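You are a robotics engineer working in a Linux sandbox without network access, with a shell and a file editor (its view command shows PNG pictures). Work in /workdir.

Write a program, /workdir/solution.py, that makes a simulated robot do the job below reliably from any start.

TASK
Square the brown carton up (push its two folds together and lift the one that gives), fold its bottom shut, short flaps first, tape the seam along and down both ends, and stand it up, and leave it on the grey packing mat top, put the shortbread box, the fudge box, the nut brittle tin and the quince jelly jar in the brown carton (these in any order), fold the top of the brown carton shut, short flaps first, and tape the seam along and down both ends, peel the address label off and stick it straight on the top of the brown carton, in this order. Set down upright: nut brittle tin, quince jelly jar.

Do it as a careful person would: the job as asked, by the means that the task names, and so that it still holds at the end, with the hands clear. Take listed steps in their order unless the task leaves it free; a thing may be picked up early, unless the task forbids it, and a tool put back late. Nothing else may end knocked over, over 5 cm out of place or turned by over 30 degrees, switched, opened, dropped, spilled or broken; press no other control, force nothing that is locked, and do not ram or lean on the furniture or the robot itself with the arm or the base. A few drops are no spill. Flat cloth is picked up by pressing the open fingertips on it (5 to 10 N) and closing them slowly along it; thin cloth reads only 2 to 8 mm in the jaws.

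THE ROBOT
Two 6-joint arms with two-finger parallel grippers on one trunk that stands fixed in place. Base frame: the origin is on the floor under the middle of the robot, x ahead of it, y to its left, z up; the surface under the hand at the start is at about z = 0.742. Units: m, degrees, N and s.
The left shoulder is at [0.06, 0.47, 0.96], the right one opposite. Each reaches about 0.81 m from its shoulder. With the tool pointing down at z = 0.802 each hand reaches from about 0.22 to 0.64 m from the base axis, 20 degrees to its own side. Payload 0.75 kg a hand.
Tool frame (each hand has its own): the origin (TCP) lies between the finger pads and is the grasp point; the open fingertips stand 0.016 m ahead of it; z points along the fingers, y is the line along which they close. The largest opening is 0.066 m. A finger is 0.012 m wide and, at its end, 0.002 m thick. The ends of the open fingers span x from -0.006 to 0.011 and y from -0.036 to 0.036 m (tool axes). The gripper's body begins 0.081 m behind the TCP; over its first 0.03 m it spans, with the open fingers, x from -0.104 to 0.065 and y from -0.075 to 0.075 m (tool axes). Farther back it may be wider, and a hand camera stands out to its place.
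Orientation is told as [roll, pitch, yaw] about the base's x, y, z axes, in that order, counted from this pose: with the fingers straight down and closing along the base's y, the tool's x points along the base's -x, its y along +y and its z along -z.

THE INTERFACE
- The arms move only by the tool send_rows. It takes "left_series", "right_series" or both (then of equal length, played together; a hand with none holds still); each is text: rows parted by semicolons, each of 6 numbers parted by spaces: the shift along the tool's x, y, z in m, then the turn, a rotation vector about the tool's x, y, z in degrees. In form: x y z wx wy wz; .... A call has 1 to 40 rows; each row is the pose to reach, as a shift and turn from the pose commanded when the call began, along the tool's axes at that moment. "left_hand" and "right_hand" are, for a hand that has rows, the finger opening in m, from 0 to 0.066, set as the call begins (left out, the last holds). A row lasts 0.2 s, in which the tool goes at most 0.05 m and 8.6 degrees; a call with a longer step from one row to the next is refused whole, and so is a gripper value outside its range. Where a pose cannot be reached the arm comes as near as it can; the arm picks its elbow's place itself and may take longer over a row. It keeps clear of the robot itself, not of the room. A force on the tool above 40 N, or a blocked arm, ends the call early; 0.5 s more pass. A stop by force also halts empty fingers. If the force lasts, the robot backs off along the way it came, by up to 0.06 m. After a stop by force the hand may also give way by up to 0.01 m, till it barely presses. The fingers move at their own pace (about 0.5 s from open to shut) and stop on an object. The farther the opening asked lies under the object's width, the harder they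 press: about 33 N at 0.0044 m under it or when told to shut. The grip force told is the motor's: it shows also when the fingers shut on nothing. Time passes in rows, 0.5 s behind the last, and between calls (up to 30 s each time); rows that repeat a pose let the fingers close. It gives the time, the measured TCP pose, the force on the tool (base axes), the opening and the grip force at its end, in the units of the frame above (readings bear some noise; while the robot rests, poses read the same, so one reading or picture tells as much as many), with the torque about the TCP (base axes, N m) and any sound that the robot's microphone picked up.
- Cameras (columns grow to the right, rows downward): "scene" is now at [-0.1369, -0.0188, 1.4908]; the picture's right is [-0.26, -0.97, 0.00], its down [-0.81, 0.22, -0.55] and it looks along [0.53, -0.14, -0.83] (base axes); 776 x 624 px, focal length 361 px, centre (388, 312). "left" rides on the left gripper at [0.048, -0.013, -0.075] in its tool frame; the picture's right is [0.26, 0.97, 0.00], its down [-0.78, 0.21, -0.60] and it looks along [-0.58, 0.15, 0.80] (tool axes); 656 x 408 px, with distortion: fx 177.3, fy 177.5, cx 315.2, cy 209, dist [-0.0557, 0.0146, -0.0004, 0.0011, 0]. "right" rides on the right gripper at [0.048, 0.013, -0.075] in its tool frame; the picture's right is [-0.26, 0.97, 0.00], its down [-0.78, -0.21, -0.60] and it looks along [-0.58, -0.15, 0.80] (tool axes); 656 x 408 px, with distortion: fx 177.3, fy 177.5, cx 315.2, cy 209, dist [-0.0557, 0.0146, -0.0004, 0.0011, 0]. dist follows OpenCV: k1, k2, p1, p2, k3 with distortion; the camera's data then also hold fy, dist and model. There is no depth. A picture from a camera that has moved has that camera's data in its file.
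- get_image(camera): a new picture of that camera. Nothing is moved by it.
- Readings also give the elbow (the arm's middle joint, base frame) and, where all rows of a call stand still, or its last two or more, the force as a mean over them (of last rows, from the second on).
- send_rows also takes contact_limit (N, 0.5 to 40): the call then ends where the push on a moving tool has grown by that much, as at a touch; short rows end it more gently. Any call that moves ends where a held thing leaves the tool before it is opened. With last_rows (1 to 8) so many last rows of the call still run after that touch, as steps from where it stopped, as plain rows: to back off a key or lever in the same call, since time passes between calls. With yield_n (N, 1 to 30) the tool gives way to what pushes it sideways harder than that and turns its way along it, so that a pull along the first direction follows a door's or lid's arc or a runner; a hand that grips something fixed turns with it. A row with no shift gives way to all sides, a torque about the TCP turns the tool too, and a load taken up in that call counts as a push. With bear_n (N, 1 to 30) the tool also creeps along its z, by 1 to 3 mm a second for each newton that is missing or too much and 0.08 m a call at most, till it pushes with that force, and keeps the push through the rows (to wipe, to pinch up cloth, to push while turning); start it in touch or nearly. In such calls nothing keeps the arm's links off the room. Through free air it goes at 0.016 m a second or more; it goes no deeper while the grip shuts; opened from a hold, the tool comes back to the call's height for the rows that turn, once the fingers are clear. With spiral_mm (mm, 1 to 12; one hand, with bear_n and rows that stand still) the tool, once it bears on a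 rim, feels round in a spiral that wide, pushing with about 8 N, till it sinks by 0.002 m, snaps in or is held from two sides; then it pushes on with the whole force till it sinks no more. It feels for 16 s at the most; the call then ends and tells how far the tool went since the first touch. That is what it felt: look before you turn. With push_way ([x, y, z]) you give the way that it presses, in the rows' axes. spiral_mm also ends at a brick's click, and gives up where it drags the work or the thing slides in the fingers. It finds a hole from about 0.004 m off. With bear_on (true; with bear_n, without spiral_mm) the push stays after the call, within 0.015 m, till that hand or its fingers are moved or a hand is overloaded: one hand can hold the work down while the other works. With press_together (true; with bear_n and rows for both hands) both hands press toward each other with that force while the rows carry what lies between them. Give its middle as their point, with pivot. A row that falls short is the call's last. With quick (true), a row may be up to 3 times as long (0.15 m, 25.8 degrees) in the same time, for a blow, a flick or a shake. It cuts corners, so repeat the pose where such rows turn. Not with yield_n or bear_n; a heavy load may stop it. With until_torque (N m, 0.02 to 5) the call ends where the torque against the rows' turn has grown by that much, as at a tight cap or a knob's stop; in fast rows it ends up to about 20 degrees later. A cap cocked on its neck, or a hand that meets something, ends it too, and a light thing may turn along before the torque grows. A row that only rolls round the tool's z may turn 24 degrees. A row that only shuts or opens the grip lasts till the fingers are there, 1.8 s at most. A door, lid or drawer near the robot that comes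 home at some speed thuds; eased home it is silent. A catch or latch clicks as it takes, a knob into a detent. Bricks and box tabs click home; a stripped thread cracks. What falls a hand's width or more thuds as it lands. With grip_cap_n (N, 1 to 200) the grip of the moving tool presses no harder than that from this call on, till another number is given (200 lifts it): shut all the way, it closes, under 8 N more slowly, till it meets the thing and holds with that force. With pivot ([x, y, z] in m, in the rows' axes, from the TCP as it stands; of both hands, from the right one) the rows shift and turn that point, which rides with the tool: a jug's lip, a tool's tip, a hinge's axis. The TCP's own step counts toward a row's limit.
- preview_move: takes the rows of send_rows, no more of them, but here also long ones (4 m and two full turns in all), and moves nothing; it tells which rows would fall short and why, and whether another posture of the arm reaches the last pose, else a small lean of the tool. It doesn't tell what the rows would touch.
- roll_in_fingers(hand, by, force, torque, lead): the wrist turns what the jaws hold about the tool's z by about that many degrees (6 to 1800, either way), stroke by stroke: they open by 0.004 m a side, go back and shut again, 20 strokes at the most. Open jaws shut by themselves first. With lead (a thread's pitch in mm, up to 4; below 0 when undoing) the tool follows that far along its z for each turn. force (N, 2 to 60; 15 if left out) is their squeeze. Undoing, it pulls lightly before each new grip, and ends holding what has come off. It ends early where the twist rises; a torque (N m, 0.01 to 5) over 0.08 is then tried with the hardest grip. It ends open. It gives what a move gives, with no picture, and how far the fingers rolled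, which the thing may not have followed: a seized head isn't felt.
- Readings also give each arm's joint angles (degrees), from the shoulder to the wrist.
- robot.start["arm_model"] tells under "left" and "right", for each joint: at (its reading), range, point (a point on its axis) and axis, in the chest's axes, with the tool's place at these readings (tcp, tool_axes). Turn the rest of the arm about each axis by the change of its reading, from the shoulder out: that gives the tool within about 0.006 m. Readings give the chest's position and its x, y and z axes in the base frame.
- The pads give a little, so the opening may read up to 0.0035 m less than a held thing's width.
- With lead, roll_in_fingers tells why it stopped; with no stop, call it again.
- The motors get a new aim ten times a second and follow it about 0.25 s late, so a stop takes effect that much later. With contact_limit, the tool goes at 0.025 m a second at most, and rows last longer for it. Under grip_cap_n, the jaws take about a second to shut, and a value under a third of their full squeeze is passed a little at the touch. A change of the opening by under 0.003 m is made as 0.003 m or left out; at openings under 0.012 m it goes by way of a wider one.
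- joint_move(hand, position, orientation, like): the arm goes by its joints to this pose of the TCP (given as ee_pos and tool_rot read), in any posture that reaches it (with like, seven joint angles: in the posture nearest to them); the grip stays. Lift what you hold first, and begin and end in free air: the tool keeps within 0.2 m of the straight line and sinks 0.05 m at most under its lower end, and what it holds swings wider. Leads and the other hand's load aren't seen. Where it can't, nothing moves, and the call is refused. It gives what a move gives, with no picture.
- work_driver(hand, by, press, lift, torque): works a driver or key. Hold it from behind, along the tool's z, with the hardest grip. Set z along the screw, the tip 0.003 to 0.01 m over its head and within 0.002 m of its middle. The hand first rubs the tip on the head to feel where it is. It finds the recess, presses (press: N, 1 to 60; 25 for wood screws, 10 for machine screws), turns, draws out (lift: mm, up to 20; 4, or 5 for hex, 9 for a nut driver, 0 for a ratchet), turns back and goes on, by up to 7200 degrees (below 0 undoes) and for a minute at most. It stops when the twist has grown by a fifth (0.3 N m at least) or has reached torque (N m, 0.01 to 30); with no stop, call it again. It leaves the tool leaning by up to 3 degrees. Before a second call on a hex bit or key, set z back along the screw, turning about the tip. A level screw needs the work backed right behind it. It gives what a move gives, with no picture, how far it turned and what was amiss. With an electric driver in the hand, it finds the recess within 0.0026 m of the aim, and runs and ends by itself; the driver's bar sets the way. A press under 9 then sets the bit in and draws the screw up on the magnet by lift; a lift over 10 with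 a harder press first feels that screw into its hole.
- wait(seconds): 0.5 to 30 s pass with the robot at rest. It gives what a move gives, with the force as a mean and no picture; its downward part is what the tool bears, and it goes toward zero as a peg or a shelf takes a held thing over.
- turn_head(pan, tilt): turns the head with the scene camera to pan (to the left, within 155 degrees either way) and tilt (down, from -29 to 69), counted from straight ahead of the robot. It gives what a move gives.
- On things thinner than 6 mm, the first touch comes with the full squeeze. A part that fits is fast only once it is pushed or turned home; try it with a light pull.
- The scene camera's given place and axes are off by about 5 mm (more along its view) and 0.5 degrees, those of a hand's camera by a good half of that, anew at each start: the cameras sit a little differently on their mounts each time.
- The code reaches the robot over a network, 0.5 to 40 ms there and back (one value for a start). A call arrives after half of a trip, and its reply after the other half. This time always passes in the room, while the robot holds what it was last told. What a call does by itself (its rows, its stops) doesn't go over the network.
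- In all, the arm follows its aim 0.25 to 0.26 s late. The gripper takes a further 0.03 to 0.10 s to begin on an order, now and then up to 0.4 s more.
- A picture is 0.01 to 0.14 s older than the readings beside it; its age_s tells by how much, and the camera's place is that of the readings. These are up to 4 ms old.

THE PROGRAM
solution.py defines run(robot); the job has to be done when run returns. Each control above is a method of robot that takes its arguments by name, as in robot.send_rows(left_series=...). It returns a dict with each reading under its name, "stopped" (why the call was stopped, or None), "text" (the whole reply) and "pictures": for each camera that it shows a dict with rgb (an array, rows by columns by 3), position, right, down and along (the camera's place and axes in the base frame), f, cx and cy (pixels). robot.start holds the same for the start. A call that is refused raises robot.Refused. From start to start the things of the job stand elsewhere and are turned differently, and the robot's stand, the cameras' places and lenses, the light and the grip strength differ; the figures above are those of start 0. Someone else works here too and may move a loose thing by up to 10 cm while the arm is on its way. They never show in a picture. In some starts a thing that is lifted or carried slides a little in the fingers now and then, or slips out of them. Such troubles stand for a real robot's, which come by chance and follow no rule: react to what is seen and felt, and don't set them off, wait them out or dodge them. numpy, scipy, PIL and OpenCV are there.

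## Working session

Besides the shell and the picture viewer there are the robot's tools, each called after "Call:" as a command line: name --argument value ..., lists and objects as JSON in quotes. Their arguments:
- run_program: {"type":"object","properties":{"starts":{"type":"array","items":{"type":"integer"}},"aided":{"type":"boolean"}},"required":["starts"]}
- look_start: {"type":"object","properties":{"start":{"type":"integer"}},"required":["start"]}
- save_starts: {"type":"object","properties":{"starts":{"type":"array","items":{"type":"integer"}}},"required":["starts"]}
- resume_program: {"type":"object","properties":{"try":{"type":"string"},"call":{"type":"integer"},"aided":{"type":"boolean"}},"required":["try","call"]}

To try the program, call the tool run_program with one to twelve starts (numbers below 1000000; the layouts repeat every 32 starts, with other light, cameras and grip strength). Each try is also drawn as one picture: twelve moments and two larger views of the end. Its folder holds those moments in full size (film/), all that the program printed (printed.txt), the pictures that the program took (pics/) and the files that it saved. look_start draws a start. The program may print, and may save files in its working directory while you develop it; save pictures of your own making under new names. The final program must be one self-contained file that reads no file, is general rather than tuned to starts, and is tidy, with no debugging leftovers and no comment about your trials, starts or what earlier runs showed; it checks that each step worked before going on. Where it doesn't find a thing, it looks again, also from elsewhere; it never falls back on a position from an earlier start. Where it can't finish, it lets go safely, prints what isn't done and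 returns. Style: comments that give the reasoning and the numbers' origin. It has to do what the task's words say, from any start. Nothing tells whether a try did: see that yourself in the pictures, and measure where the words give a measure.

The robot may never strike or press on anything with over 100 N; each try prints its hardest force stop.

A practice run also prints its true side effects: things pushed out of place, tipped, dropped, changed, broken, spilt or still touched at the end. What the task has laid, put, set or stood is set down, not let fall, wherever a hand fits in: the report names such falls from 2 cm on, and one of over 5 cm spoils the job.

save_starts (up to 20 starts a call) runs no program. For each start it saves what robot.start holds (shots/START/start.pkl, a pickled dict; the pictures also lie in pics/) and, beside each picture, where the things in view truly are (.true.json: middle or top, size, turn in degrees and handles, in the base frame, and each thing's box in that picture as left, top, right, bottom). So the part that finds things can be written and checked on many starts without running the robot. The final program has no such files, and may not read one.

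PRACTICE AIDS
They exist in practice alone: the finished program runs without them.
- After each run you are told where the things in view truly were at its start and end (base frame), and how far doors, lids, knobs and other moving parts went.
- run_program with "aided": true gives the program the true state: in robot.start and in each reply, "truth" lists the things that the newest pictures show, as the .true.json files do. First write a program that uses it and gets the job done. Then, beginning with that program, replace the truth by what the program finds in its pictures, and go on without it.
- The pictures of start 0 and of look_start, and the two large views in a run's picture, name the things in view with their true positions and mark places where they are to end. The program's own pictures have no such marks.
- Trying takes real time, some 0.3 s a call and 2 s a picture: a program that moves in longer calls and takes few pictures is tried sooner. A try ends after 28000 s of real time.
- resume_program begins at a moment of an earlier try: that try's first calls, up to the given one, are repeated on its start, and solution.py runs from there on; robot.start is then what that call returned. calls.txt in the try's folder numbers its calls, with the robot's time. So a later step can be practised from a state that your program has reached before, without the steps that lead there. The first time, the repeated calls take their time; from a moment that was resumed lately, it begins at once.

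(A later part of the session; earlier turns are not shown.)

```bash
cd /workdir && sed -n 470,935p dev/steps.py
```

```text
        R = tool(along * side * sin(lean) - EZ * cos(lean), out, along * side)
        point = hinge - 0.008 * out + along * side * (0.015 + 0.001 * lean)
        return [put(point + height * EZ, R, fingertip()) for height in (0.1, 0.05, -0.03)]
    return {"right": b.choose("right", crease_a_flap, product((10, 20, 28), (1, -1)), [carton.folded(150, 1, 3)], enough=8)}


def crease(b, i):
    """Short flaps that stand above level jam the long ones. Squeezed flat against its wall, a flap springs back only to 104 degrees."""
    route = take_positions(b, plan_crease(b, i), b.carton.folded(104, i))
    b.move_both(route[1:2], {"right": 0.06})
    b.settle("right")
    b.move_both(route[2:], step=0.008); show(b, 'in')
    for width in (0.036, 0.018, 0.0):
        b.grip("right", width)
    b.wait(2); show(b, 'creased')
    both_boards = 0.005 < b.opening("right") < 0.013 or FAKE
    b.grip("right", 0.02)
    b.grip("right", 0.05)
    b.move_both(route[:1], step=0.02)
    finish(b)
    if not both_boards:
        raise Stuck("the jaws missed the short flap")


def plan_long_fold(b, hand, also=()):
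    carton = b.carton
    i = carton.side_of((0, 2), hand)
    first = carton.flaps[i]

    def fold_a_long_flap(turned, tilt, roll):
        def at(angle, out=0.0):
            R = aim(heading(-carton.wall(i)[2]) + turned, np.interp(angle, (-55, 0), (tilt + 17, tilt)), roll)
            return on_flap(carton, i, angle, R, out)
        away = backed(at(first, 0.012), 0.04)
        return ([raised(away, 0.06), away, at(first, 0.012)] + [at(angle) for angle in np.linspace(first, 90, 9)]
                + [at(60, 0.005), raised(backed(at(60), 0.05), 0.03)])
    return b.choose(hand, fold_a_long_flap, product((0, 20, -20, 40, -40), (55, 45), (180, 0)), [carton.folded(90, 0, 1, 2, 3), *also], enough=15)


def plan_hold(b, also=()):
    """The left hand presses both long flaps down near the robot's end, a finger either side of the seam.

    Later it makes way for the tape gun and presses on the lid's left edge instead.
    """
    top, seam = b.carton.lid()

    def hold_both_flaps(turned, tilt, roll):
        astride, beside = aim(heading(seam) + 180 - turned, tilt, roll), aim(heading(seam) + 120, 55, roll)
        stops = ((astride, 0.06, 0, 0.09, 0), (astride, 0.06, 0, 0.05, 0), (astride, 0.06, 0, 0.02, 6), (astride, 0.06, 0, 0, 17),
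                 (astride, 0.06, 0, 0.03, 0), (astride, 0.06, 0.09, 0.06, 0),
                 (beside, 0, 0.09, 0.05, 0), (beside, 0, 0.055, 0.02, 0), (beside, 0, 0.055, 0, 0), (beside, 0, 0.055, 0, 18))
        return [pushing(put(top + s * seam + left * np.cross(seam, EZ) + z * EZ, R, fingertip()), -force * EZ) for R, s, left, z, force in stops]
    return b.choose("left", hold_both_flaps, product((35, 45, 55), (50, 42, 35), (180, 0)), [b.carton.folded(90, 0, 1, 2, 3), *also], enough=8)


def hold_shut(b, plan):
    """Gives the rest of the hand's route."""
    b.begin("left", plan)
    b.move("left", plan.route[1], jaws=0.066)
    b.settle("left")
    b.move("left", *plan.route[2:4], step=0.008); show(b, 'holding')
    return plan.route[4:]


def plan_long_folds(b):
    left = plan_long_fold(b, "left")
    return {"left": left, "right": plan_long_fold(b, "right", [other_hand(left.route[11][:2])])}


def fold_long_flaps(b):
    """Both at once and face to face, so that the empty carton stays put. They spring back to about 50 degrees.

    A flap that fell behind would only push the carton away, so the left arm, which is soft this way, is made to keep pace.
    """
    route = take_positions(b, plan_long_folds(b), b.carton.folded(50, 0, 2))
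    b.move_both(route[1:3], {hand: 0.0 for hand in HANDS})
    b.settle(*HANDS)
    for poses in route[3:9]:
        b.move_both([poses], step=0.008)
        b.settle("left", within=0.008)
    show(b, 'half')
    b.move_both(route[9:-2], step=0.008); show(b, 'shut')
    b.wait(5)
    b.move_both(route[-2:], step=0.02)
    finish(b)


def plan_closing(b):
    """The goods leave no room to crease the top's short flaps, so the open right hand is wedged in
    between them, holding both down with its fingers' flanks until the left long flap has caught them.
    """
    carton, plans = b.carton, plan_long_folds(b)
    inward = -carton.wall(carton.side_of((0, 2), "right"))[2]

    def hold_both_short_flaps(tilt, roll):
        low = put(carton.centre - 0.03 * inward + (HINGE[1] - 0.024) * EZ, aim(heading(inward), tilt, roll), fingertip())
        return [raised(low, 0.14), raised(low, 0.06), low]

    plans["hold"] = plan_hold(b, [other_hand(plans["right"].route[-3][:2])])
    if carton.flaps[[0, 2]].max() < 25:
        left_hand = other_hand(*[pose[:2] for pose in plans["left"].route[6:10]])
        plans["wedge"] = b.choose("right", hold_both_short_flaps, product((18, 14, 22), (0, 180)), [carton, left_hand])
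    return plans


def close_top(b):
    """One long flap after the other. Ends with the left hand holding them shut, and gives the rest of its route."""
    plans = plan_closing(b)
    left, right, wedge = plans["left"].route, plans["right"].route, plans.get("wedge")
    take_positions(b, {"left": plans["left"], "right": wedge or plans["right"]}, b.carton.folded(45, 0, 2).folded(85, 1, 3))
    b.move("left", *left[1:3], jaws=0.0)
    if wedge:
        b.move("right", wedge.route[1], jaws=0.066)
        b.settle("right")
        b.move("right", wedge.route[2], step=0.006); show(b, 'wedge')
    b.move("left", *left[3:10], step=0.008); show(b, 'left')
    if b.lag("left") @ np.cross(b.carton.lid()[1], EZ) > 0.025:
        b.move("left", *left[9:1:-1], step=0.015)
        raise Stuck("a long flap jams")
    if wedge:
        b.move("right", wedge.route[0], jaws=0.04)
    b.move("left", *left[10:12], step=0.008); show(b, 'left')
    b.begin("right", plans["right"])
    b.move("right", *right[1:3], jaws=0.0)
    b.move("right", *right[3:12], step=0.008); show(b, 'right')
    b.wait(3)
    b.move("left", *left[-2:], step=0.02)
    b.carton = b.carton.folded(90, 0, 1, 2, 3)
    rest = hold_shut(b, plans["hold"])
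    b.move("right", *right[-2:], step=0.02)
    park(b, "right")
    return rest


# ---------------------------------------------------------------- taping

GUN_HOLD = (GUN_GRIP, aim(0, -17, 180))  # the tool in the gun's frame


def handle_grip(gun, roll):
    return placed(gun.frame(), (GUN_GRIP, aim(0, 0, roll)))


def grip_handle(b, roll):
    above = raised(handle_grip(whereabouts(b, "tape gun"), roll), 0.11)
    b.jump("right", *above, like=solve_joints("right", *above))
    b.move("right", raised(above, -0.03), jaws=0.066)
    gun = recheck(b, "right", b.things["tape gun"])
    b.move("right", raised(handle_grip(gun, roll), 0.04), jaws=0.045)
    b.settle("right")
    recheck(b, "right", gun, 0.5)
    b.move("right", handle_grip(gun, roll), step=0.015)
    b.settle("right")
    b.grip("right", 0.0); show(b, 'grip')
    if not 0.017 < b.opening("right") < 0.028 and not FAKE:
        raise Stuck("the right hand missed the tape gun's handle")
    return gun


def let_go_of_gun(b, gun):
    b.holding = None
    b.grip("right", 0.045)
    b.shift("right", 0.1 * EZ)
    b.things["tape gun"] = gun


def shift_gun(b, to):
    """Slide and turn the gun on the table."""
    gun = grip_handle(b, 0)
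    b.move("right", *[handle_grip(gun.at(*at), 0) for at in np.linspace((*gun.foot[:2], gun.yaw), (*to.foot[:2], gun.yaw + wrap(to.yaw - gun.yaw)), 5)], step=0.01)
    let_go_of_gun(b, to)


def ready_gun(b):
    """The roll has to lie on the camera's side of the hand; the wrist reaches that only with the gun near and turned to the left."""
    gun = whereabouts(b, "tape gun")
    handy = heading(handle_grip(gun, 0)[0] - SHOULDER["right"]) + 24
    if wrap(handy - gun.yaw) > 3 or gun.foot[0] > 0.55:
        shift_gun(b, gun.at(min(gun.foot[0], 0.54), gun.foot[1], max(handy, wrap(gun.yaw))))
        park(b, "right")


def gun_swing(gun):
    """The hand's way up from the table: the heavy roll stays behind and comes to hang under the fingers."""
    p, R = handle_grip(gun, 180)
    return [(p + 0.2 * sin(a) * EZ + 0.1 * (1 - cos(a)) * flat(gun.yaw), R) for a in range(0, 91, 15)]


# With the fingers pointing up, the gun swings back until its roll rests on a finger, which is a hold that repeats.
GUN_POSTURES = np.array([(-25, 10, 70, 0, 90, 80), (-25, 10, 85, 0, 40, 0), (-25, 10, 90, 0, -15, 0), (-25, 10, 90, 0, -85, 0), (-10, 10, 90, 0, -35, 0)], float)


def take_gun(b):
    gun = b.holding = grip_handle(b, 180)
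    del b.things["tape gun"]
    b.move("right", *gun_swing(gun), step=0.02)
    b.shift("right", 0.08 * EZ)
    for q in GUN_POSTURES:
        b.by_joints("right", q)


def lay_gun(b):
    """Back to where it lay, unless it is as good as down already."""
    gun = b.holding
    if b.pose("right")[0][2] > gun.top[2]:
        for q in GUN_POSTURES[2::-1]:
            b.by_joints("right", q)
        route = gun_swing(gun)[-2::-1]
        b.jump("right", *raised(route[0], 0.06), like=solve_joints("right", *route[-1]))
        b.move("right", *route, step=0.015); show(b, 'gun down')
    let_go_of_gun(b, gun)
    park(b, "right")


def tape_stations(last_rake):
    """The roller's way up the far wall, along the seam toward the robot and down the near wall, in six parts.

    Each station is (along the seam, above the lid, rake, push along the seam, push upward). The tape
    takes from about 6 N on. The rakes keep the roll, the blade and the hand off the carton. Past
    0.95 N m the handle rocks in the jaws, so on the near wall the gun has to push nearly end on.
    """
    edge, r = LONG / 2 + BOARD, ROLLER_RADIUS
    wall = edge + r
    return ([(-wall - 0.04, 0.05, 105, 0, 0), (-wall - 0.012, -0.05, 118, 0, 0)],
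            [(-wall, -0.05, 118, 4, 1)] + [(-wall, z, 118, 8, 2) for z in (-0.05, -0.035, -0.02, -0.005)]
            + [(-wall - 0.004, 0.004, 116, 0, 0), (-edge - 0.006, r + 0.006, 105, 0, 0), (-edge + 0.008, r + 0.006, 62, 0, 0)],
            [(-edge + 0.008, r, 62, 0.5, -6)] + [(s, r, 62, 1, -10) for s in np.linspace(-edge + 0.008, -0.03, 4)],
            [(s, r, np.interp(s, (-0.03, 0.1), (62, 40)), 1, -10) for s in (0, 0.03, 0.06, 0.085, edge - 0.006)],
            [(edge, r + 0.004, 30, 0, 0), (wall + 0.008, r + 0.004, last_rake, 0, 0), (wall + 0.006, -0.004, last_rake, 0, 0), (wall, -0.004, last_rake, -4, 0)]
            + [(wall, z, last_rake + more, -9, -1) for z, more in ((-0.004, 0), (-0.014, 0), (-0.026, 3), (-0.038, 7))],
            [(wall + 0.012, -0.036, last_rake + 12, 0, 0), (edge + 0.05, 0, 45, 0, 0), (edge + 0.06, 0.07, 45, 0, 0)])


def gun_at(carton, hold, s, z, rake, along, up):
    """The hand's pose for a station; `rake` is how far the handle is raised from the way of travel."""
    top, seam = carton.lid()
    force = along * seam + up * EZ
    x, y = -seam * cos(rake) - EZ * sin(rake), EZ * cos(rake) - seam * sin(rake)
    p, R = put(top + s * seam + z * EZ, np.column_stack([x, y, np.cross(x, y)]), ROLLER)
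    across = R @ unit(np.cross(ROLLER - GUN_GRIP, EZ))
    give = np.interp(force @ across, (-7, -4, 4, 7), (-0.014, -0.004, 0.004, 0.014))  # the handle rocks between the narrow fingers
    return pushing(placed((p + give * across + 0.0003 * force, R), hold), force, roller_in(hold))


def roller_in(hold):
    return relative(hold, (ROLLER, np.eye(3)))[0]


def see_hold(b, hold):
    """The gun's hold as it would be with nothing pushing on it. A gun matches by about 0.37, chance by 0.18 at most."""
    if not 0.017 < b.opening("right") < 0.03:
        raise Stuck("the tape gun is not in the hand as it should be")
    view = look(b, "right")
    view.pose, view.free[:] = relative(b.pose("right"), view.pose), 1
    (p, R), match = find_hold(view, hold)
    note('hold', b, view, (p, R), match)
    return (p, R @ rz(heading(R[0]))) if match > 0.22 else hold


def plan_taping(b):
    """Holding the gun out, the shoulder stalls at a load of 1.59; the gun weighs 0.58 of the gripper."""
    def tape_the_seam(last_rake):
        return [gun_at(b.carton, GUN_HOLD, *station) for part in tape_stations(last_rake) for station in part]

    def load(pose):
        q = solve_joints("right", *pose)
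        return shoulder_load("right", q) + 0.58 * (placed(pose, relative(GUN_HOLD, (np.zeros(3), DOWN)))[0] - SHOULDER["right"]) @ flat(q[0])

    plan = b.choose("right", tape_the_seam, product((12, 16, 20, 25)), [b.carton], enough=-3 * (start_no() % 2), least=-10)
    return {"right": plan._replace(room=min(plan.room + 7 - plan.option[0] / 5, 150 * (1.52 - max(load(pose[:2]) for pose in plan.route[:8]))))}


def tape_seam(b, helping):
    """One strip over the shut end. The left hand holds it, and goes on along `helping` once half the strip is stuck."""
    carton, plan = b.carton, plan_taping(b)["right"]
    (top, seam), parts = carton.lid(), tape_stations(*plan.option)
    across = np.cross(EZ, seam)
    hold, last, aside = GUN_HOLD, None, 0.0

    def roll(stations, in_the_air=False):
        # The gun shifts in the fingers with every push, so the hand's camera keeps track of it; the soft arm drifts off the seam.
        nonlocal hold, last, aside
        for last in stations:
            b.move("right", gun_at(carton.but(centre=carton.centre + aside * across), hold, *last), step=0.006 if any(last[3:]) else 0.012, swing=4)
            if in_the_air:
                b.settle("right", within=0.002)  # the arm sags by a centimetre and more under the gun
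            hold = see_hold(b, hold); note('station', b, carton, hold, last)
            aside = np.clip(aside - 0.5 * (b.where("right", roller_in(hold)) - top) @ across, -0.01, 0.01)
            if np.linalg.norm(b.lag("right")) > 0.04 and not FAKE:
                raise Stuck("the tape gun has caught on the carton")

    def tear_off():
        b.shift("right", 0.12 * across)

    take_gun(b)
    try:
        hold = see_hold(b, hold)
        b.jump("right", *gun_at(carton, hold, *parts[0][0])[:2], like=plan.posture)
        roll(parts[0], in_the_air=True)
        roll(parts[1] + parts[2])
        b.move("left", helping[0], step=0.01)
        b.move("left", helping[1])
        roll(parts[3])
        # The light carton would slide from the push on its near wall.
        b.move("left", *helping[2:4], jaws=0.0)
        b.move("left", *helping[4:], step=0.005); show(b, 'pressed')
        roll(parts[4])
    except Stuck as trouble:
        log('TAPE', trouble)
        if last and b.opening("right") > 0.015:
            b.move("right", gun_at(carton, GUN_HOLD, 1.2 * last[0], 0.09, np.clip(last[2], 45, 105), 0, 0), step=0.02)
            tear_off()
        raise
    b.move("right", *[gun_at(carton, hold, *station) for station in parts[5]])
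    tear_off(); show(b, 'torn')
    b.move("left", helping[3], helping[2])
    lay_gun(b)
    park(b, "left")


def tape_spots(carton):
    """Points (with their normals) that the strip has to cover: down the far and the near wall, then along the lid."""
    top, seam = carton.lid()
    return ([(top + way * (LONG / 2 + BOARD) - depth * EZ, way) for way in (-seam, seam) for depth in (0.012, 0.029)]
            + [(top + s * seam, EZ) for s in np.linspace(-0.095, 0.095, 11)])


def peer_at(b, point, normal):
    """A hand's view of a spot on the seam, between or beyond its open fingers; None if neither gets there."""
    seam, sprung = b.carton.lid()[1], b.carton.folded(45, 0, 2)
    width = point + np.outer((-0.04, 0, 0.04), np.cross(seam, EZ))

    def look_at_the_tape(side, rise, far, turned, tilt, roll):
        camera = point + far * (flat(heading(normal if normal[2] < 0.5 else -seam) + side) * cos(rise) + EZ * sin(rise))
        return [put(camera, aim(heading(point - SHOULDER[hand]) + turned, tilt, roll), CAMERA_AT[hand])]

    def sees(option):
        p, R = look_at_the_tape(*option)[0]
        rays = (width - p) @ R - CAMERA_AT[hand]
        at_fingers = CAMERA_AT[hand] + rays * 0.065 / np.maximum(-rays[:, :1], 0.001)
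        return unit(rays[1]) @ CAMERA_ALONG[hand] > cos(35) and ((np.abs(at_fingers[:, 1]) < 0.028) | (at_fingers[:, 2] > 0.05)).all()

    for hand in HANDS[::-1]:
        options = filter(sees, product((0, 25, -25, 50, -50), (45, 55), (0.19, 0.23), (0, 45, -45, 90, -90), (10, 30, 50), range(-165, 180, 15)))
        try:
            plan = choose(hand, look_at_the_tape, options, [sprung, *b.around()], 8, 3, [sprung, *b.around()])
        except NoWay:
            continue
        b.begin(hand, plan)
        b.grip(hand, 0.066)
        view = look(b, hand)
        park(b, hand)
        return view
    return None


def bare_spots(b):
    """Where the strip is missing. The head does not see the far wall, so a hand looks at what is left in doubt."""
    view = look(b)
    b.carton = find_carton(view, b.mat, [b.carton])[0]
    bare = without_tape(view, b.carton, tape_spots(b.carton)); note('tape', b, view, 'scene', b.carton, bare)
    for _ in range(2):
        if bare and (view := peer_at(b, *bare[0])):
            bare = without_tape(view, b.carton, bare); note('tape', b, view, 'hand', b.carton, bare)
    return bare


# ---------------------------------------------------------------- turning the carton over

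def plan_steering(b, target):
    """The squared carton slides to `target` caged at two opposite corners between the open fingers."""
    carton, plans = b.carton, {}
    way = [(pose.centre, pose.R) for pose in (carton, target)]
    first = max(range(4), key=lambda i: unit(carton.corner(i) - carton.centre) @ flat(105))
    for hand, i in (("left", first), ("right", first + 2)):
        inward, diagonal = carton.yaw + 45 + 90 * i, unit(carton.centre - carton.corner(i))

        def steer_the_carton(tilt, turned):
            R = aim(inward + turned, tilt)
            beside, on = (relative(way[0], put(carton.corner(i) + depth * flat(inward) + 0.01 * EZ, R, fingertip())) for depth in (-0.015, 0.02))
            return ([raised(placed(way[0], beside), 0.14), placed(way[0], beside), placed(way[0], on)]
                    + [pushing(placed(frame, on), 4 * frame[1] @ carton.R.T @ diagonal) for frame in way]
                    + [placed(way[1], beside), raised(placed(way[1], beside), 0.14)])
        plans[hand] = b.choose(hand, steer_the_carton, product((50, 60, 40, 70), (0, 10, -10)), [carton, target])
    return plans


def steer(b, target):
    if b.carton.is_near(target, 0.008, 3):
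        return
    route = take_positions(b, plan_steering(b, target), target)
    b.move_both(route[1:2], {hand: 0.05 for hand in HANDS})
    b.move_both(route[2:-2], step=0.007, swing=2); show(b, 'steered')
    b.move_both(route[-2:-1], step=0.01)
    b.move_both(route[-1:])
    finish(b)


def tumbled(carton):
    """The carton a quarter turn on, its shut end away from the robot."""
    across = carton.wall(carton.side_of((0, 2), "left"))[2]
    return carton.but(R=turn(90 * across) @ carton.R).grounded()


def plan_tumble(b):
    """Both hands' fingertips clamp the long walls and roll the carton over."""
    carton, end, plans = b.carton, tumbled(b.carton), {}
    across = carton.wall(carton.side_of((0, 2), "left"))[2]
    near = np.cross(EZ, across)
    way = [(pose.centre, pose.R) for pose in (carton, *turning(carton, end, 0.012), end)]
    for hand, out in (("left", across), ("right", -across)):
        # Fingertips hold on a wall only while they lie about level, so they lean 12 degrees at most.
        def roll_the_carton(lean, phase, roll):
            side = EZ * cos(phase) + near * sin(phase)
            R = tool(-out * cos(lean) - side * sin(lean), np.cross(out, side), out) @ rz(roll)
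            middle = carton.centre + 0.005 * EZ + 0.02 * near + out * (SHORT / 2 + BOARD)
            beside, on = (relative(way[0], put(middle + out * gap, R, fingertip())) for gap in (0.02, 0.001))
            return ([raised(placed(way[0], beside), 0.13), placed(way[0], beside), placed(way[0], on)]
                    + [pushing(placed(frame, on), -8 * frame[1] @ carton.R.T @ out) for frame in way]
                    + [placed(way[-1], beside), raised(placed(way[-1], beside), 0.13)])
        plans[hand] = b.choose(hand, roll_the_carton, product((12, 4), (45, 65, 25, 90), (0, 180)))
    return plans


def tumble(b):
    route = take_positions(b, plan_tumble(b), tumbled(b.carton))
    b.move_both(route[1:2], {hand: 0.04 for hand in HANDS})
    b.settle(*HANDS)
    b.move_both(route[2:4], step=0.006); show(b, 'clamped')
    b.move_both(route[4:-3], step=0.012, swing=4); show(b, 'over')
    b.move_both(route[-3:-2], step=0.004); show(b, 'down')
    b.move_both(route[-2:-1], step=0.008)
    b.move_both(route[-1:])
    finish(b)


def plan_spreading(b, flaps):
    """Two facing flaps are bent outward at once, so that the light carton does not tip. From 98 degrees they return to 54."""
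    carton, plans = b.carton, {}
    for hand in HANDS:
        i = carton.side_of(flaps, hand)
        first = carton.flaps[i]

        def spread_a_flap(tilt, turned, roll):
            R = aim(heading(carton.flap(i)[0] - SHOULDER[hand]) + turned, tilt, roll)

            def at(angle, gap=0.0):
                hinge, way, normal = carton.flap(i, angle)
                lever = np.interp(-angle, (0, 45, 90), (0.064, 0.05, 0.044))
                torque = 0 if gap else (0.007, 0.005)[i % 2] * (first - angle)  # N m a degree, as felt
                return pushing(put(hinge + way * lever - normal * (0.005 + gap), R, fingertip()), normal * torque / lever)
            return ([raised(at(first, 0.02), 0.06), at(first, 0.02)] + [at(angle) for angle in np.linspace(first, -98, 7)]
                    + [at(angle, 0.005) for angle in (-70, -45)] + [raised(at(-45, 0.005), 0.1)])
        others = [other_hand(*[pose[:2] for pose in plans["left"].route[1:3]])] if plans else []
        plans[hand] = b.choose(hand, spread_a_flap, product((15, 25, 35), (0, 40, -40), (0, 180, 90, -90)), [carton.folded(-98, *flaps), *others])
    return plans


def spread(b, flaps):
    route = take_positions(b, plan_spreading(b, flaps), b.carton.folded(-54, *flaps))
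    b.move_both(route[1:2], {hand: 0.0 for hand in HANDS})
    b.settle(*HANDS)
    b.move_both(route[2:-3], step=0.008); show(b, 'out')
    b.wait(1)
    b.move_both(route[-3:], step=0.015)
    finish(b)
```

```bash
cd /workdir && cat dev/pack.py dev/main.py
```

```text
# ---------------------------------------------------------------- packing

def transfer(thing, over, target, pick, drop, tilt, roll, lean):
    """The hand's route, with the thing's foot as high as `over` on the way; up there the fingers may lean more."""
    start, end = thing.grasp(pick, tilt, roll), target.grasp(drop, tilt, roll)
    up = [(raised(pose, over - at.foot[2])[0], aim(azimuth, tilt + lean, roll)) for pose, at, azimuth in ((start, thing, pick), (end, target, drop))]
    return [up[0], raised(start, 0.05), start, raised(start, 0.05), *up, raised(end, 0.07), end, raised(end, 0.07), up[1]]


# The heights to clear (the goods, the carton's flaps), and the fingers' tilts to try.
INTO_CARTON, ON_TABLE = ([0.91], (8, 0, 16, 24)), ((0.825, 0.93), (8, 20, 32, 45))


def plan_move(b, hand, thing, targets, heights, tilts):
    """A plan that takes a thing to one of these places; None if there is none."""
    obstacles = [b.carton, *b.around(thing.name), *contents(b)]

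    def fits(pose, opening):
        return (overreach(hand, *pose) < 0 and finger_room([pose], opening, obstacles) > 0.003
                and rate_route(hand, [pose], obstacles, least=3)[1] is not None)

    def options():
        for tilt, roll in product(tilts, (0, 180)):
            picks = [a for a in thing.azimuths(hand) if fits(thing.grasp(a, tilt, roll), 0.066)]
            for target in targets if picks else ():
                drops = [a for a in target.azimuths(hand) if fits(target.grasp(a, tilt, roll), thing.size[1] + 0.006)]
                yield from product([thing], heights, [target], picks[:2], drops[:2], [tilt], [roll], (0, 18))

    try:
        return choose(hand, transfer, options(), obstacles, 8, 1)
    except NoWay:
        return None


def move_thing(b, hand, plan):
    thing, over, target, pick, *posture = plan.option
    log('move', hand, thing.name, thing.foot, target.foot, pick, posture)
    b.begin(hand, plan)
    b.move(hand, raised(plan.route[1], 0.02), jaws=0.066)
    found = recheck(b, hand, thing)
    route = transfer(found, over, target, pick + found.yaw - thing.yaw, *posture)
    b.move(hand, raised(route[2], 0.035))
    b.settle(hand); show(b, 'above', thing)
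    recheck(b, hand, found, 0.5)
    b.move(hand, route[2], step=0.015)
    b.grip(hand, 0.0); show(b, 'grip', thing)

    def lower(rest):
        """Down until the thing stands; how far above `rest` that is."""
        b.settle(hand); show(b, 'over', thing)
        b.move(hand, raised(rest, 0.02), step=0.015)
        for _ in range(2):  # the joints' friction may pass for a touch once
            b.move(hand, raised(rest, -0.004), step=0.004, contact_limit=10); show(b, 'down', thing)
            above = b.pose(hand)[0][2] - rest[0][2]
            if above < 0.005:
                break
        return above

    if not grips(b, hand, thing):
        raise Stuck("the %s hand missed the %s" % (hand, thing.name))
    b.holding = b.things.pop(thing.name)
    try:
        b.move(hand, *route[3:7], step=0.025)
        if lower(route[7]) > 0.012:
            raise Stuck("the %s does not go down into its place" % thing.name)
    except Stuck:
        if grips(b, hand, thing):
            b.move(hand, raised(b.goal(hand), max(0, route[4][0][2] - b.goal(hand)[0][2])), route[4], route[3], step=0.025)
            lower(route[2])
            raise
        print("The %s slipped from the fingers." % thing.name)
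        if np.linalg.norm((b.pose(hand)[0] - route[7][0])[:2]) > 0.02:
            raise
    b.holding = None
    b.grip(hand, thing.size[1] + 0.007)
    b.move(hand, *route[8:], step=0.02); show(b, 'free', thing)
    return target


def slot(carton, name, count):
    """The place in the carton for the first or second box or can.

    The cans stand on the bare floor between the short flaps; the boxes lie across on those flaps, which slope by 11 degrees.
    """
    yaw = wrap(carton.yaw, 180)
    x, y, floor, lean = (((0, -0.026, BOARD, 0), (0, 0.038, BOARD, 0)) if blank(name).round
                         else ((0.066, 0, 2 * BOARD, -11), (-0.066, 0, 2 * BOARD, 11)))[count]
    return Thing(name, *(carton.centre + rz(yaw) @ vec(x, y, 0))[:2], yaw + 90, MAT + floor, lean)


def contents(b):
    return [slot(b.carton, name, count) for name, count in b.packed.items()]


def free_slots(b, name):
    taken = [count for other, count in b.packed.items() if blank(other).round == blank(name).round]
    return {slot(b.carton, name, count): count for count in (0, 1) if count not in taken}


def free_spots(b, thing):
    """Places on the table for a thing, clear of all else and of the edges (0.19 before and 0.45 left of the mat's middle)."""
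    spots = [thing.at(x, y, heading(vec(x, y, 0) - SHOULDER["right"]) + turned)
             for x in b.mat[0] + np.arange(-0.145, 0.2, 0.02) for y in b.mat[1] + np.arange(0, 0.42, 0.02)
             for turned in ((0,) if thing.round else (15, 45, -15, -60))]
    solids = [b.carton, *b.around(thing.name)]
    return [spot for spot in spots if spot.rim()[:, 0].min() > b.mat[0] - 0.185 and spot.rim()[:, 1].max() < b.mat[1] + 0.44
            and all(solid(spot.rim() + z * EZ).min() > 0.018 for solid in solids for z in (0.01, 0.11, 0.15))]


def set_down(b, thing, spots):
    """Bring a thing to the first of these spots that a hand can get it to; False if there is none."""
    for spot, hand in ((spot, hand) for spot in spots for hand in HANDS):
        if plan := plan_move(b, hand, thing, [spot], *ON_TABLE):
            b.things[thing.name] = move_thing(b, hand, plan)
            park(b, hand)
            see_things(b, thing.name)
            return True
    return False


def move_aside(b, thing, harmless=bool):
    """Bring a thing to the left of the mat, the farther the better."""
    spots = [spot for spot in free_spots(b, thing) if spot.foot[1] > b.mat[1] + 0.24 and spot.foot[0] < b.mat[0] + 0.1]
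    set_down(b, thing, filter(harmless, sorted(spots, key=lambda spot: -spot.foot[1])))


def pack_one(b):
    """One thing goes into the carton, or to a spot from which the right hand can take it there."""
    loose = [whereabouts(b, name) for name in GOODS if name not in b.packed]
    # The boxes go in first: the taller cans would leave the fingers no room beside them.
    due = [thing for thing in loose if not thing.round] or loose
    for thing, hand in product(due, ("right", "left")):
        slots = free_slots(b, thing.name)
        if plan := plan_move(b, hand, thing, slots, *INTO_CARTON):
            b.packed[thing.name] = slots[move_thing(b, hand, plan)]
            b.expected, b.mishaps = b.carton, 0
            return finish(b)
    crowding = [thing for thing in loose if thing not in due and min(box(thing.rim()).min() for box in due) < 0.03]
    for thing in due + crowding:
        spots = sorted(free_spots(b, thing), key=lambda spot: np.linalg.norm(spot.foot[:2] - (0.2, 0)))[:40]
        if set_down(b, thing, (spot for spot in spots if plan_move(b, "right", spot, free_slots(b, thing.name), *INTO_CARTON))):
            return None
    raise NoWay("no hand can bring the %s to the carton" % due[0].name)


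# ---------------------------------------------------------------- the label

BITE = 0.012  # how far the fingertips reach over the label's end


def label_grip(yaw, slope, turned, side):
    """Tool axes for pinching a label's end that points along `yaw` and `slope` downward; the fingers cross it by `turned`."""
    return rz(yaw) @ ry(slope) @ edgewise(turned, 90, side)


def peeling(feeder, steepest, turned, least, side):
    """The left hand pinches the overhanging end and lifts it at 45 degrees; the fingers slope with it as far as the wrist can."""
    along = flat(feeder.yaw)
    bar = feeder.label() - (LABEL[0] / 2 - OVERHANG) * along

    def at(peeled, angle):
        free = OVERHANG - BITE + peeled
        point = bar + (peeled - free * cos(angle)) * along + free * sin(angle) * EZ
        return put(point, label_grip(feeder.yaw, np.clip(angle, least, steepest), turned, side), fingertip())
    start = at(0, 0)
    return ([raised(backed(start, 0.05), 0.06), backed(start, 0.04), start, at(0, 20)]
            + [at(peeled, min(45, 25 + 1000 * peeled)) for peeled in np.arange(0.01, 0.111, 0.02)] + [raised(at(0.11, 45), 0.04)])


def label_spot(carton):
    """On the lid's left half, lengthwise."""
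    top, seam = carton.lid()
    return top + 0.03 * np.cross(seam, EZ), seam


def plan_sticking(b, turned, side):
    """The label is lowered free end first, and the right hand dabs it on before the left lets go."""
    middle, seam = label_spot(b.carton)
    free = LABEL[0] - BITE

    def lay_the_label(slope):
        def at(angle):
            point = middle + (free * cos(angle) - LABEL[0] / 2) * seam + (free * sin(angle) + 0.003) * EZ
            return put(point, label_grip(heading(-seam), slope - 0.3 * angle, turned, side), fingertip())
        return [raised(at(28), 0.05)] + [at(angle) for angle in (28, 22, 15, 8, 0)] + [backed(at(0), 0.04), raised(backed(at(0), 0.06), 0.08)]

    return {"left": b.choose("left", lay_the_label, product((28, 22, 34)), [b.carton], enough=8), "right": plan_dabbing(b)}


def plan_dabbing(b):
    middle, seam = label_spot(b.carton)

    def dab_the_label(turned, tilt, roll):
        R = aim(heading(-seam) + 90 - turned, tilt, roll)
        return [put(middle + s * seam + z * EZ, R, fingertip()) for s in (-0.045, 0.045) for z in (0.1, 0)]
    return b.choose("right", dab_the_label, product((0, 15, -15), (25, 40), (0, 180)), [b.carton], enough=8)


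def plan_peeling(b):
    options = product([whereabouts(b, "label feeder")], (45, 30, 18), (0, -20, 20), (12, 17), (1, -1))
    return choose("left", peeling, options, [b.carton, *b.around()], enough=5)


def whiteness(b, points):
    """How white (-0.5 to 1) the head sees these points."""
    view = look(b)
    share = sample(likeness(view, tints(view, b.mat), WHITE), view.project(points)).mean(); note('white', b, view, share)
    return share


def peel_label(b, plan):
    feeder, *posture = plan.option
    b.begin("left", plan)
    b.grip("left", 0.066)
    feeder = recheck(b, "left", feeder)
    route = peeling(feeder, *posture)
    b.move("left", route[1], jaws=0.03)
    b.settle("left")
    b.move("left", route[2], step=0.01)
    b.settle("left"); show(b, 'astride', 'address label')
    b.grip("left", 0.0)
    b.move("left", *route[3:-2], step=0.005, swing=3)
    b.pinch = posture[1], posture[3]
    b.move("left", *route[-2:], step=0.005, swing=3); show(b, 'peeled', 'address label')
    park(b, "left")
    if whiteness(b, feeder.patches(None)[0]) > 0.4:
        b.pinch = None
        raise Stuck("the label is still on the feeder")


def dab(b, plan, *spots):
    middle, seam = label_spot(b.carton)
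    for s in spots:
        pose = put(middle + s * seam, plan.route[0][1], fingertip())
        b.move("right", raised(pose, 0.012), jaws=0.04)
        b.move("right", pose, pushing(pose, -8 * EZ), step=0.005)
        b.move("right", raised(pose, 0.012))


def lay_label(b, plans):
    route = plans["left"].route
    take_positions(b, plans, b.carton)
    b.settle("left"); show(b, 'over', 'address label')
    b.move("left", *route[1:4], step=0.005)
    b.pinch, b.label_laid = None, True
    b.move("left", *route[4:6], step=0.005); show(b, 'laid', 'address label')
    dab(b, plans["right"], -0.04, -0.02)
    b.grip("left", 0.008)
    b.move("left", route[6], step=0.006)
    b.move("left", route[7])


# ---------------------------------------------------------------- the job
# Each stage starts from what was last seen, so it can simply be run again after a mishap.
# The places and turns that are tried first are those where both wrists have the most room.

def survey(b):
    if b.mat is None:
        calibrate(b)
    b.carton = lying(*b.mat[:2], -90, 2)
    b.expected = see_carton(b, *[b.carton.moved(*b.mat[:2], yaw) for yaw in (-115, -65)])
    see_things(b, *SIZES)
    for name in SIZES:
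        whereabouts(b, name)
    b.gun_home = b.things["tape gun"]


def clear_the_mat(b):
    """Goods before or behind the mat would be out of reach behind the standing carton, and those close beside it in its way."""
    spread_out = on_end(0.45, -0.14, -20, legs=0).folded(-54, 0, 1, 2, 3)

    def harmless(thing):
        return thing.foot[1] > b.mat[1] + 0.2 and gap_to(thing, [spread_out]) > 0.012

    for name in GOODS:
        if not harmless(whereabouts(b, name)):
            move_aside(b, b.things[name], harmless)


def on_its_flaps(b):
    return places(b, on_end(0, 0, -90, 90), 0.46, -0.13, (-95, -105, -115))


def open_up(b):
    def plan_standing_up(trial):
        return plan_carry(supposing(trial, opened(trial.carton)), on_end(0.45, min(-0.16, trial.carton.centre[1]), -110, 90), [2], ["right"])

    for _ in range(4):
        if b.carton.skew > 80:
            return
        place = best_place(b, [b.carton] + places(b, b.carton, 0.48, -0.13, (-110, -102, -118, -94)), plan_opening, plan_standing_up)
        if place.is_near(b.carton, 0.015, 5):
            open_flat(b)
        else:
            drag_flat(b, place)
    if b.carton.skew < 80:
        raise Stuck("the carton does not stay square")


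def stand_on_flaps(b):
    if not b.carton.upright:
        place = best_place(b, [place.but(skew=b.carton.skew) for place in on_its_flaps(b)], plan_short_folds, lambda trial: plan_carry(b, trial.carton, [2]))
        carry(b, place, plan_carry(b, place, [2]))
    if not b.carton.upright:
        raise Stuck("the carton does not stand")


def short_flaps(b):
    if b.carton.flaps[[1, 3]].min() < 50:
        slide(b, best_place(b, [b.carton] + places(b, b.carton, 0.46, -0.1, (-90, -100, -80)), plan_short_folds))
        fold_short_flaps(b)
    if b.carton.flaps[[1, 3]].min() < 50:
        raise Stuck("a short flap still stands open")


def steer_for(b, options, *planners):
    steer(b, best_place(b, options, *planners, lambda trial: {} if trial.carton is b.carton else plan_steering(b, trial.carton)))


def plan_taping_when_shut(b):
    return {"left": plan_hold(b), **plan_taping(supposing(b, b.carton.folded(90, 0, 1, 2, 3)))}


def hold_for_taping(b):
    steer_for(b, [b.carton] + places(b, b.carton, 0.45, -0.14, (-36, -44, -30)), plan_taping_when_shut)
    return hold_shut(b, plan_hold(b))


def tape_down(b, helping):
    """Tape the held end and check the strip. A second strip need only turn each corner, and after a third the job goes on."""
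    b.carton = b.carton.folded(90, 0, 1, 2, 3)
    if see_carton(b).flaps[[0, 2]].min() < 75:
        raise Stuck("a long flap is not held down")
    shut = b.carton = b.expected = b.carton.folded(90, 0, 1, 2, 3)
    tape_seam(b, helping)
    b.carton = shut.but(strips=shut.strips + 1)
    bare = bare_spots(b)
    if sum(normal[2] for _, normal in bare) > 7:
        b.carton, b.expected = shut.but(strips=0), shut.folded(45, 0, 2).but(strips=0)
        raise Stuck("the tape does not hold the flaps")
    b.expected = b.carton
    if b.carton.strips < 3 and any(b.carton.strips < 2 or point[2] > shut.lid()[0][2] - 0.02 for point, _ in bare):
        raise Stuck("the strip of tape has a gap")
    if bare:
        print("The tape may be short in places.")


def shut_bottom(b):
    ready_gun(b)
    if b.carton.flaps[[0, 2]].min() < 42:
        planners = [plan_long_folds, plan_taping_when_shut, lambda trial: plan_crease(trial, 1), lambda trial: plan_crease(trial, 3)]
        place = best_place(b, [b.carton] + places(b, b.carton, 0.45, -0.11, (-32, -38, -24)), *planners)
        slide(b, place, (0, 2))
        for i in (1, 3):
            if b.carton.flaps[i] < 92 and b.carton.flaps[[0, 2]].max() < 25:
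                crease(b, i)
        slide(b, best_place(b, [b.carton, b.carton.moved(*place.centre[:2], place.yaw)], *planners[:2]), (0, 2))
        fold_long_flaps(b)
    if b.carton.flaps[[0, 2]].min() < 40:
        raise Stuck("a long flap still stands open")
    tape_down(b, hold_for_taping(b))


def shut_top(b):
    ready_gun(b)
    if b.carton.flaps[[0, 2]].min() > 75:
        return tape_down(b, hold_for_taping(b))
    slide(b, best_place(b, [b.carton] + places(b, b.carton, 0.45, -0.14, (-36, -30, -40)), plan_closing, plan_taping_when_shut), (0, 2))
    return tape_down(b, close_top(b))


def turn_over(b):
    if b.carton.upright and b.carton.flaps[0] > 45:
        steer_for(b, [b.carton] + places(b, b.carton, 0.45, -0.11, (-12, -5, -20)), plan_tumble)
        tumble(b)
    if not b.carton.upright:
        if b.carton.flaps[0] > 45:
            b.carton = b.expected = b.carton.from_other_end()
        flaps = [i for i in range(4) if b.carton.wall(i)[2][2] > -0.5]
        standing = b.carton.but(R=turn(90 * np.cross(b.carton.R[:, 2], EZ)) @ b.carton.R).grounded()
        place = best_place(b, places(b, standing, 0.45, -0.13, (-20, -30, -10)), lambda trial: plan_carry(b, trial.carton, flaps),
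                           lambda trial: plan_spreading(trial, (1, 3)))
        carry(b, place, plan_carry(b, place, flaps))
    if not b.carton.upright or b.carton.flaps[0] > 45:
        raise Stuck("the carton does not stand on its bottom")


def spread_flaps(b):
    for flaps in ((1, 3), (0, 2)):
        if b.carton.flaps[list(flaps)].max() > -30:
            slide(b, best_place(b, [b.carton] + places(b, b.carton, 0.45, -0.13, (-20, -30, -10)), lambda trial: plan_spreading(trial, flaps)))
            spread(b, flaps)


def pack(b):
    if not b.packed:
        slide(b, b.carton.moved(b.mat[0] - 0.01, np.clip(-0.25, b.mat[1] - 0.095, b.mat[1] + 0.095), -15))
    see_things(b, *[name for name in GOODS if name not in b.packed])
    for _ in range(4 * len(GOODS)):
        if len(b.packed) == len(GOODS):
            snap(b, 'packed', 'scene')
            return
        pack_one(b)
    raise Stuck("the goods do not get into the carton")


def on_mat(b, carton, margin=0.0):
    corners = np.array([carton.corner(i) for i in range(4)]) - (*b.mat[:2], 0)
    return (np.abs(corners @ rz(b.mat[2]))[:, :2] < MAT_HALF - BOARD - margin).all()


def label(b):
    def plan_labelling(trial):
        plans = plan_sticking(trial, *(b.pinch or peel.option[2::2]))
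        return {**plans, "left": plans["left"]._replace(room=plans["left"].room - 3)}  # the label needs room too

    if not b.label_laid and not b.pinch:
        peel = plan_peeling(b)
        options = [b.carton] + places(b, b.carton, b.mat[0], -0.13, (-25, -15, -35))
        steer_for(b, sorted(options, key=lambda place: not on_mat(b, place)), plan_labelling, lambda trial: {"left": plan_peeling(trial)})
        peel_label(b, plan_peeling(b))
    plans = {"right": plan_dabbing(b)}
    if b.pinch:
        plans = plan_sticking(b, *b.pinch)
        lay_label(b, plans)
    else:
        take_positions(b, plans, b.carton)
    dab(b, plans["right"], 0, 0.022, 0.045)
    b.shift("right", 0.1 * EZ)
    park(b, "right")
    finish(b); show(b, 'stuck', 'address label')
    middle, seam = label_spot(b.carton)
    if whiteness(b, middle + np.array([s * seam + y * np.cross(seam, EZ) for s in np.linspace(-0.045, 0.045, 7) for y in (-0.03, 0.03)])) < 0.3:
        raise Stuck("the label is not on the lid")


def tidy_up(b):
    if not on_mat(b, b.carton):
        options = places(b, b.carton, *b.mat[:2] + (0, 0.06), b.carton.yaw + vec(0, 10, -10))
        steer_for(b, [place for place in options if on_mat(b, place, 0.008)])
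    see_things(b, "tape gun")
    gun = whereabouts(b, "tape gun")
    if np.linalg.norm(gun.foot - b.gun_home.foot) > 0.015 or abs(wrap(gun.yaw - b.gun_home.yaw)) > 10:
        shift_gun(b, b.gun_home)
    park(b, *HANDS)
    if not on_mat(b, b.carton):
        raise Stuck("the carton is not all on the mat")


STAGES = (("find everything", survey), ("make room", clear_the_mat), ("square the carton up", open_up),
          ("stand it bottom up", stand_on_flaps),
          ("fold the bottom's short flaps", short_flaps), ("shut and tape the bottom", shut_bottom),
          ("stand it on its bottom", turn_over), ("open its top", spread_flaps), ("pack the goods", pack),
          ("fold the top's short flaps", short_flaps), ("shut and tape the top", shut_top),
          ("stick the label on", label), ("tidy up", tidy_up))


GOES = 6


def recover(b):
    withdraw(b)
    if b.carton:
        expected = b.expected or b.carton
        b.expected = see_carton(b, expected, b.carton.but(flaps=(b.carton.flaps + expected.flaps) / 2))
        see_things(b, *[name for name in SIZES if name not in b.packed])


def work_at(b, what, stage):
    """Several goes at a stage, each after a fresh look at everything; whether one of them worked."""
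    b.mishaps = 0
    while b.mishaps < GOES:
        try:
            if b.mishaps:
                recover(b)
            stage(b)
            return True
        except (Stuck, b.robot.Refused) as trouble:
            print("Could not %s: %s." % (what, trouble)); log('STUCK', b.robot.n, what, str(trouble)[:150]); snap(b, 'stuck', 'scene')
            b.mishaps += 1
    return False


def run(robot):
    b = Body(robot)
    for done, (what, stage) in enumerate(STAGES):
        if not work_at(b, what, stage):
            print("Not done: %s." % ", ".join(what for what, _ in STAGES[done:]))
            try:
                withdraw(b)
            except (Stuck, robot.Refused) as trouble:
                print("The arms stay where they are: %s." % trouble)
            return
    print("The carton is packed, taped and labelled.")
```

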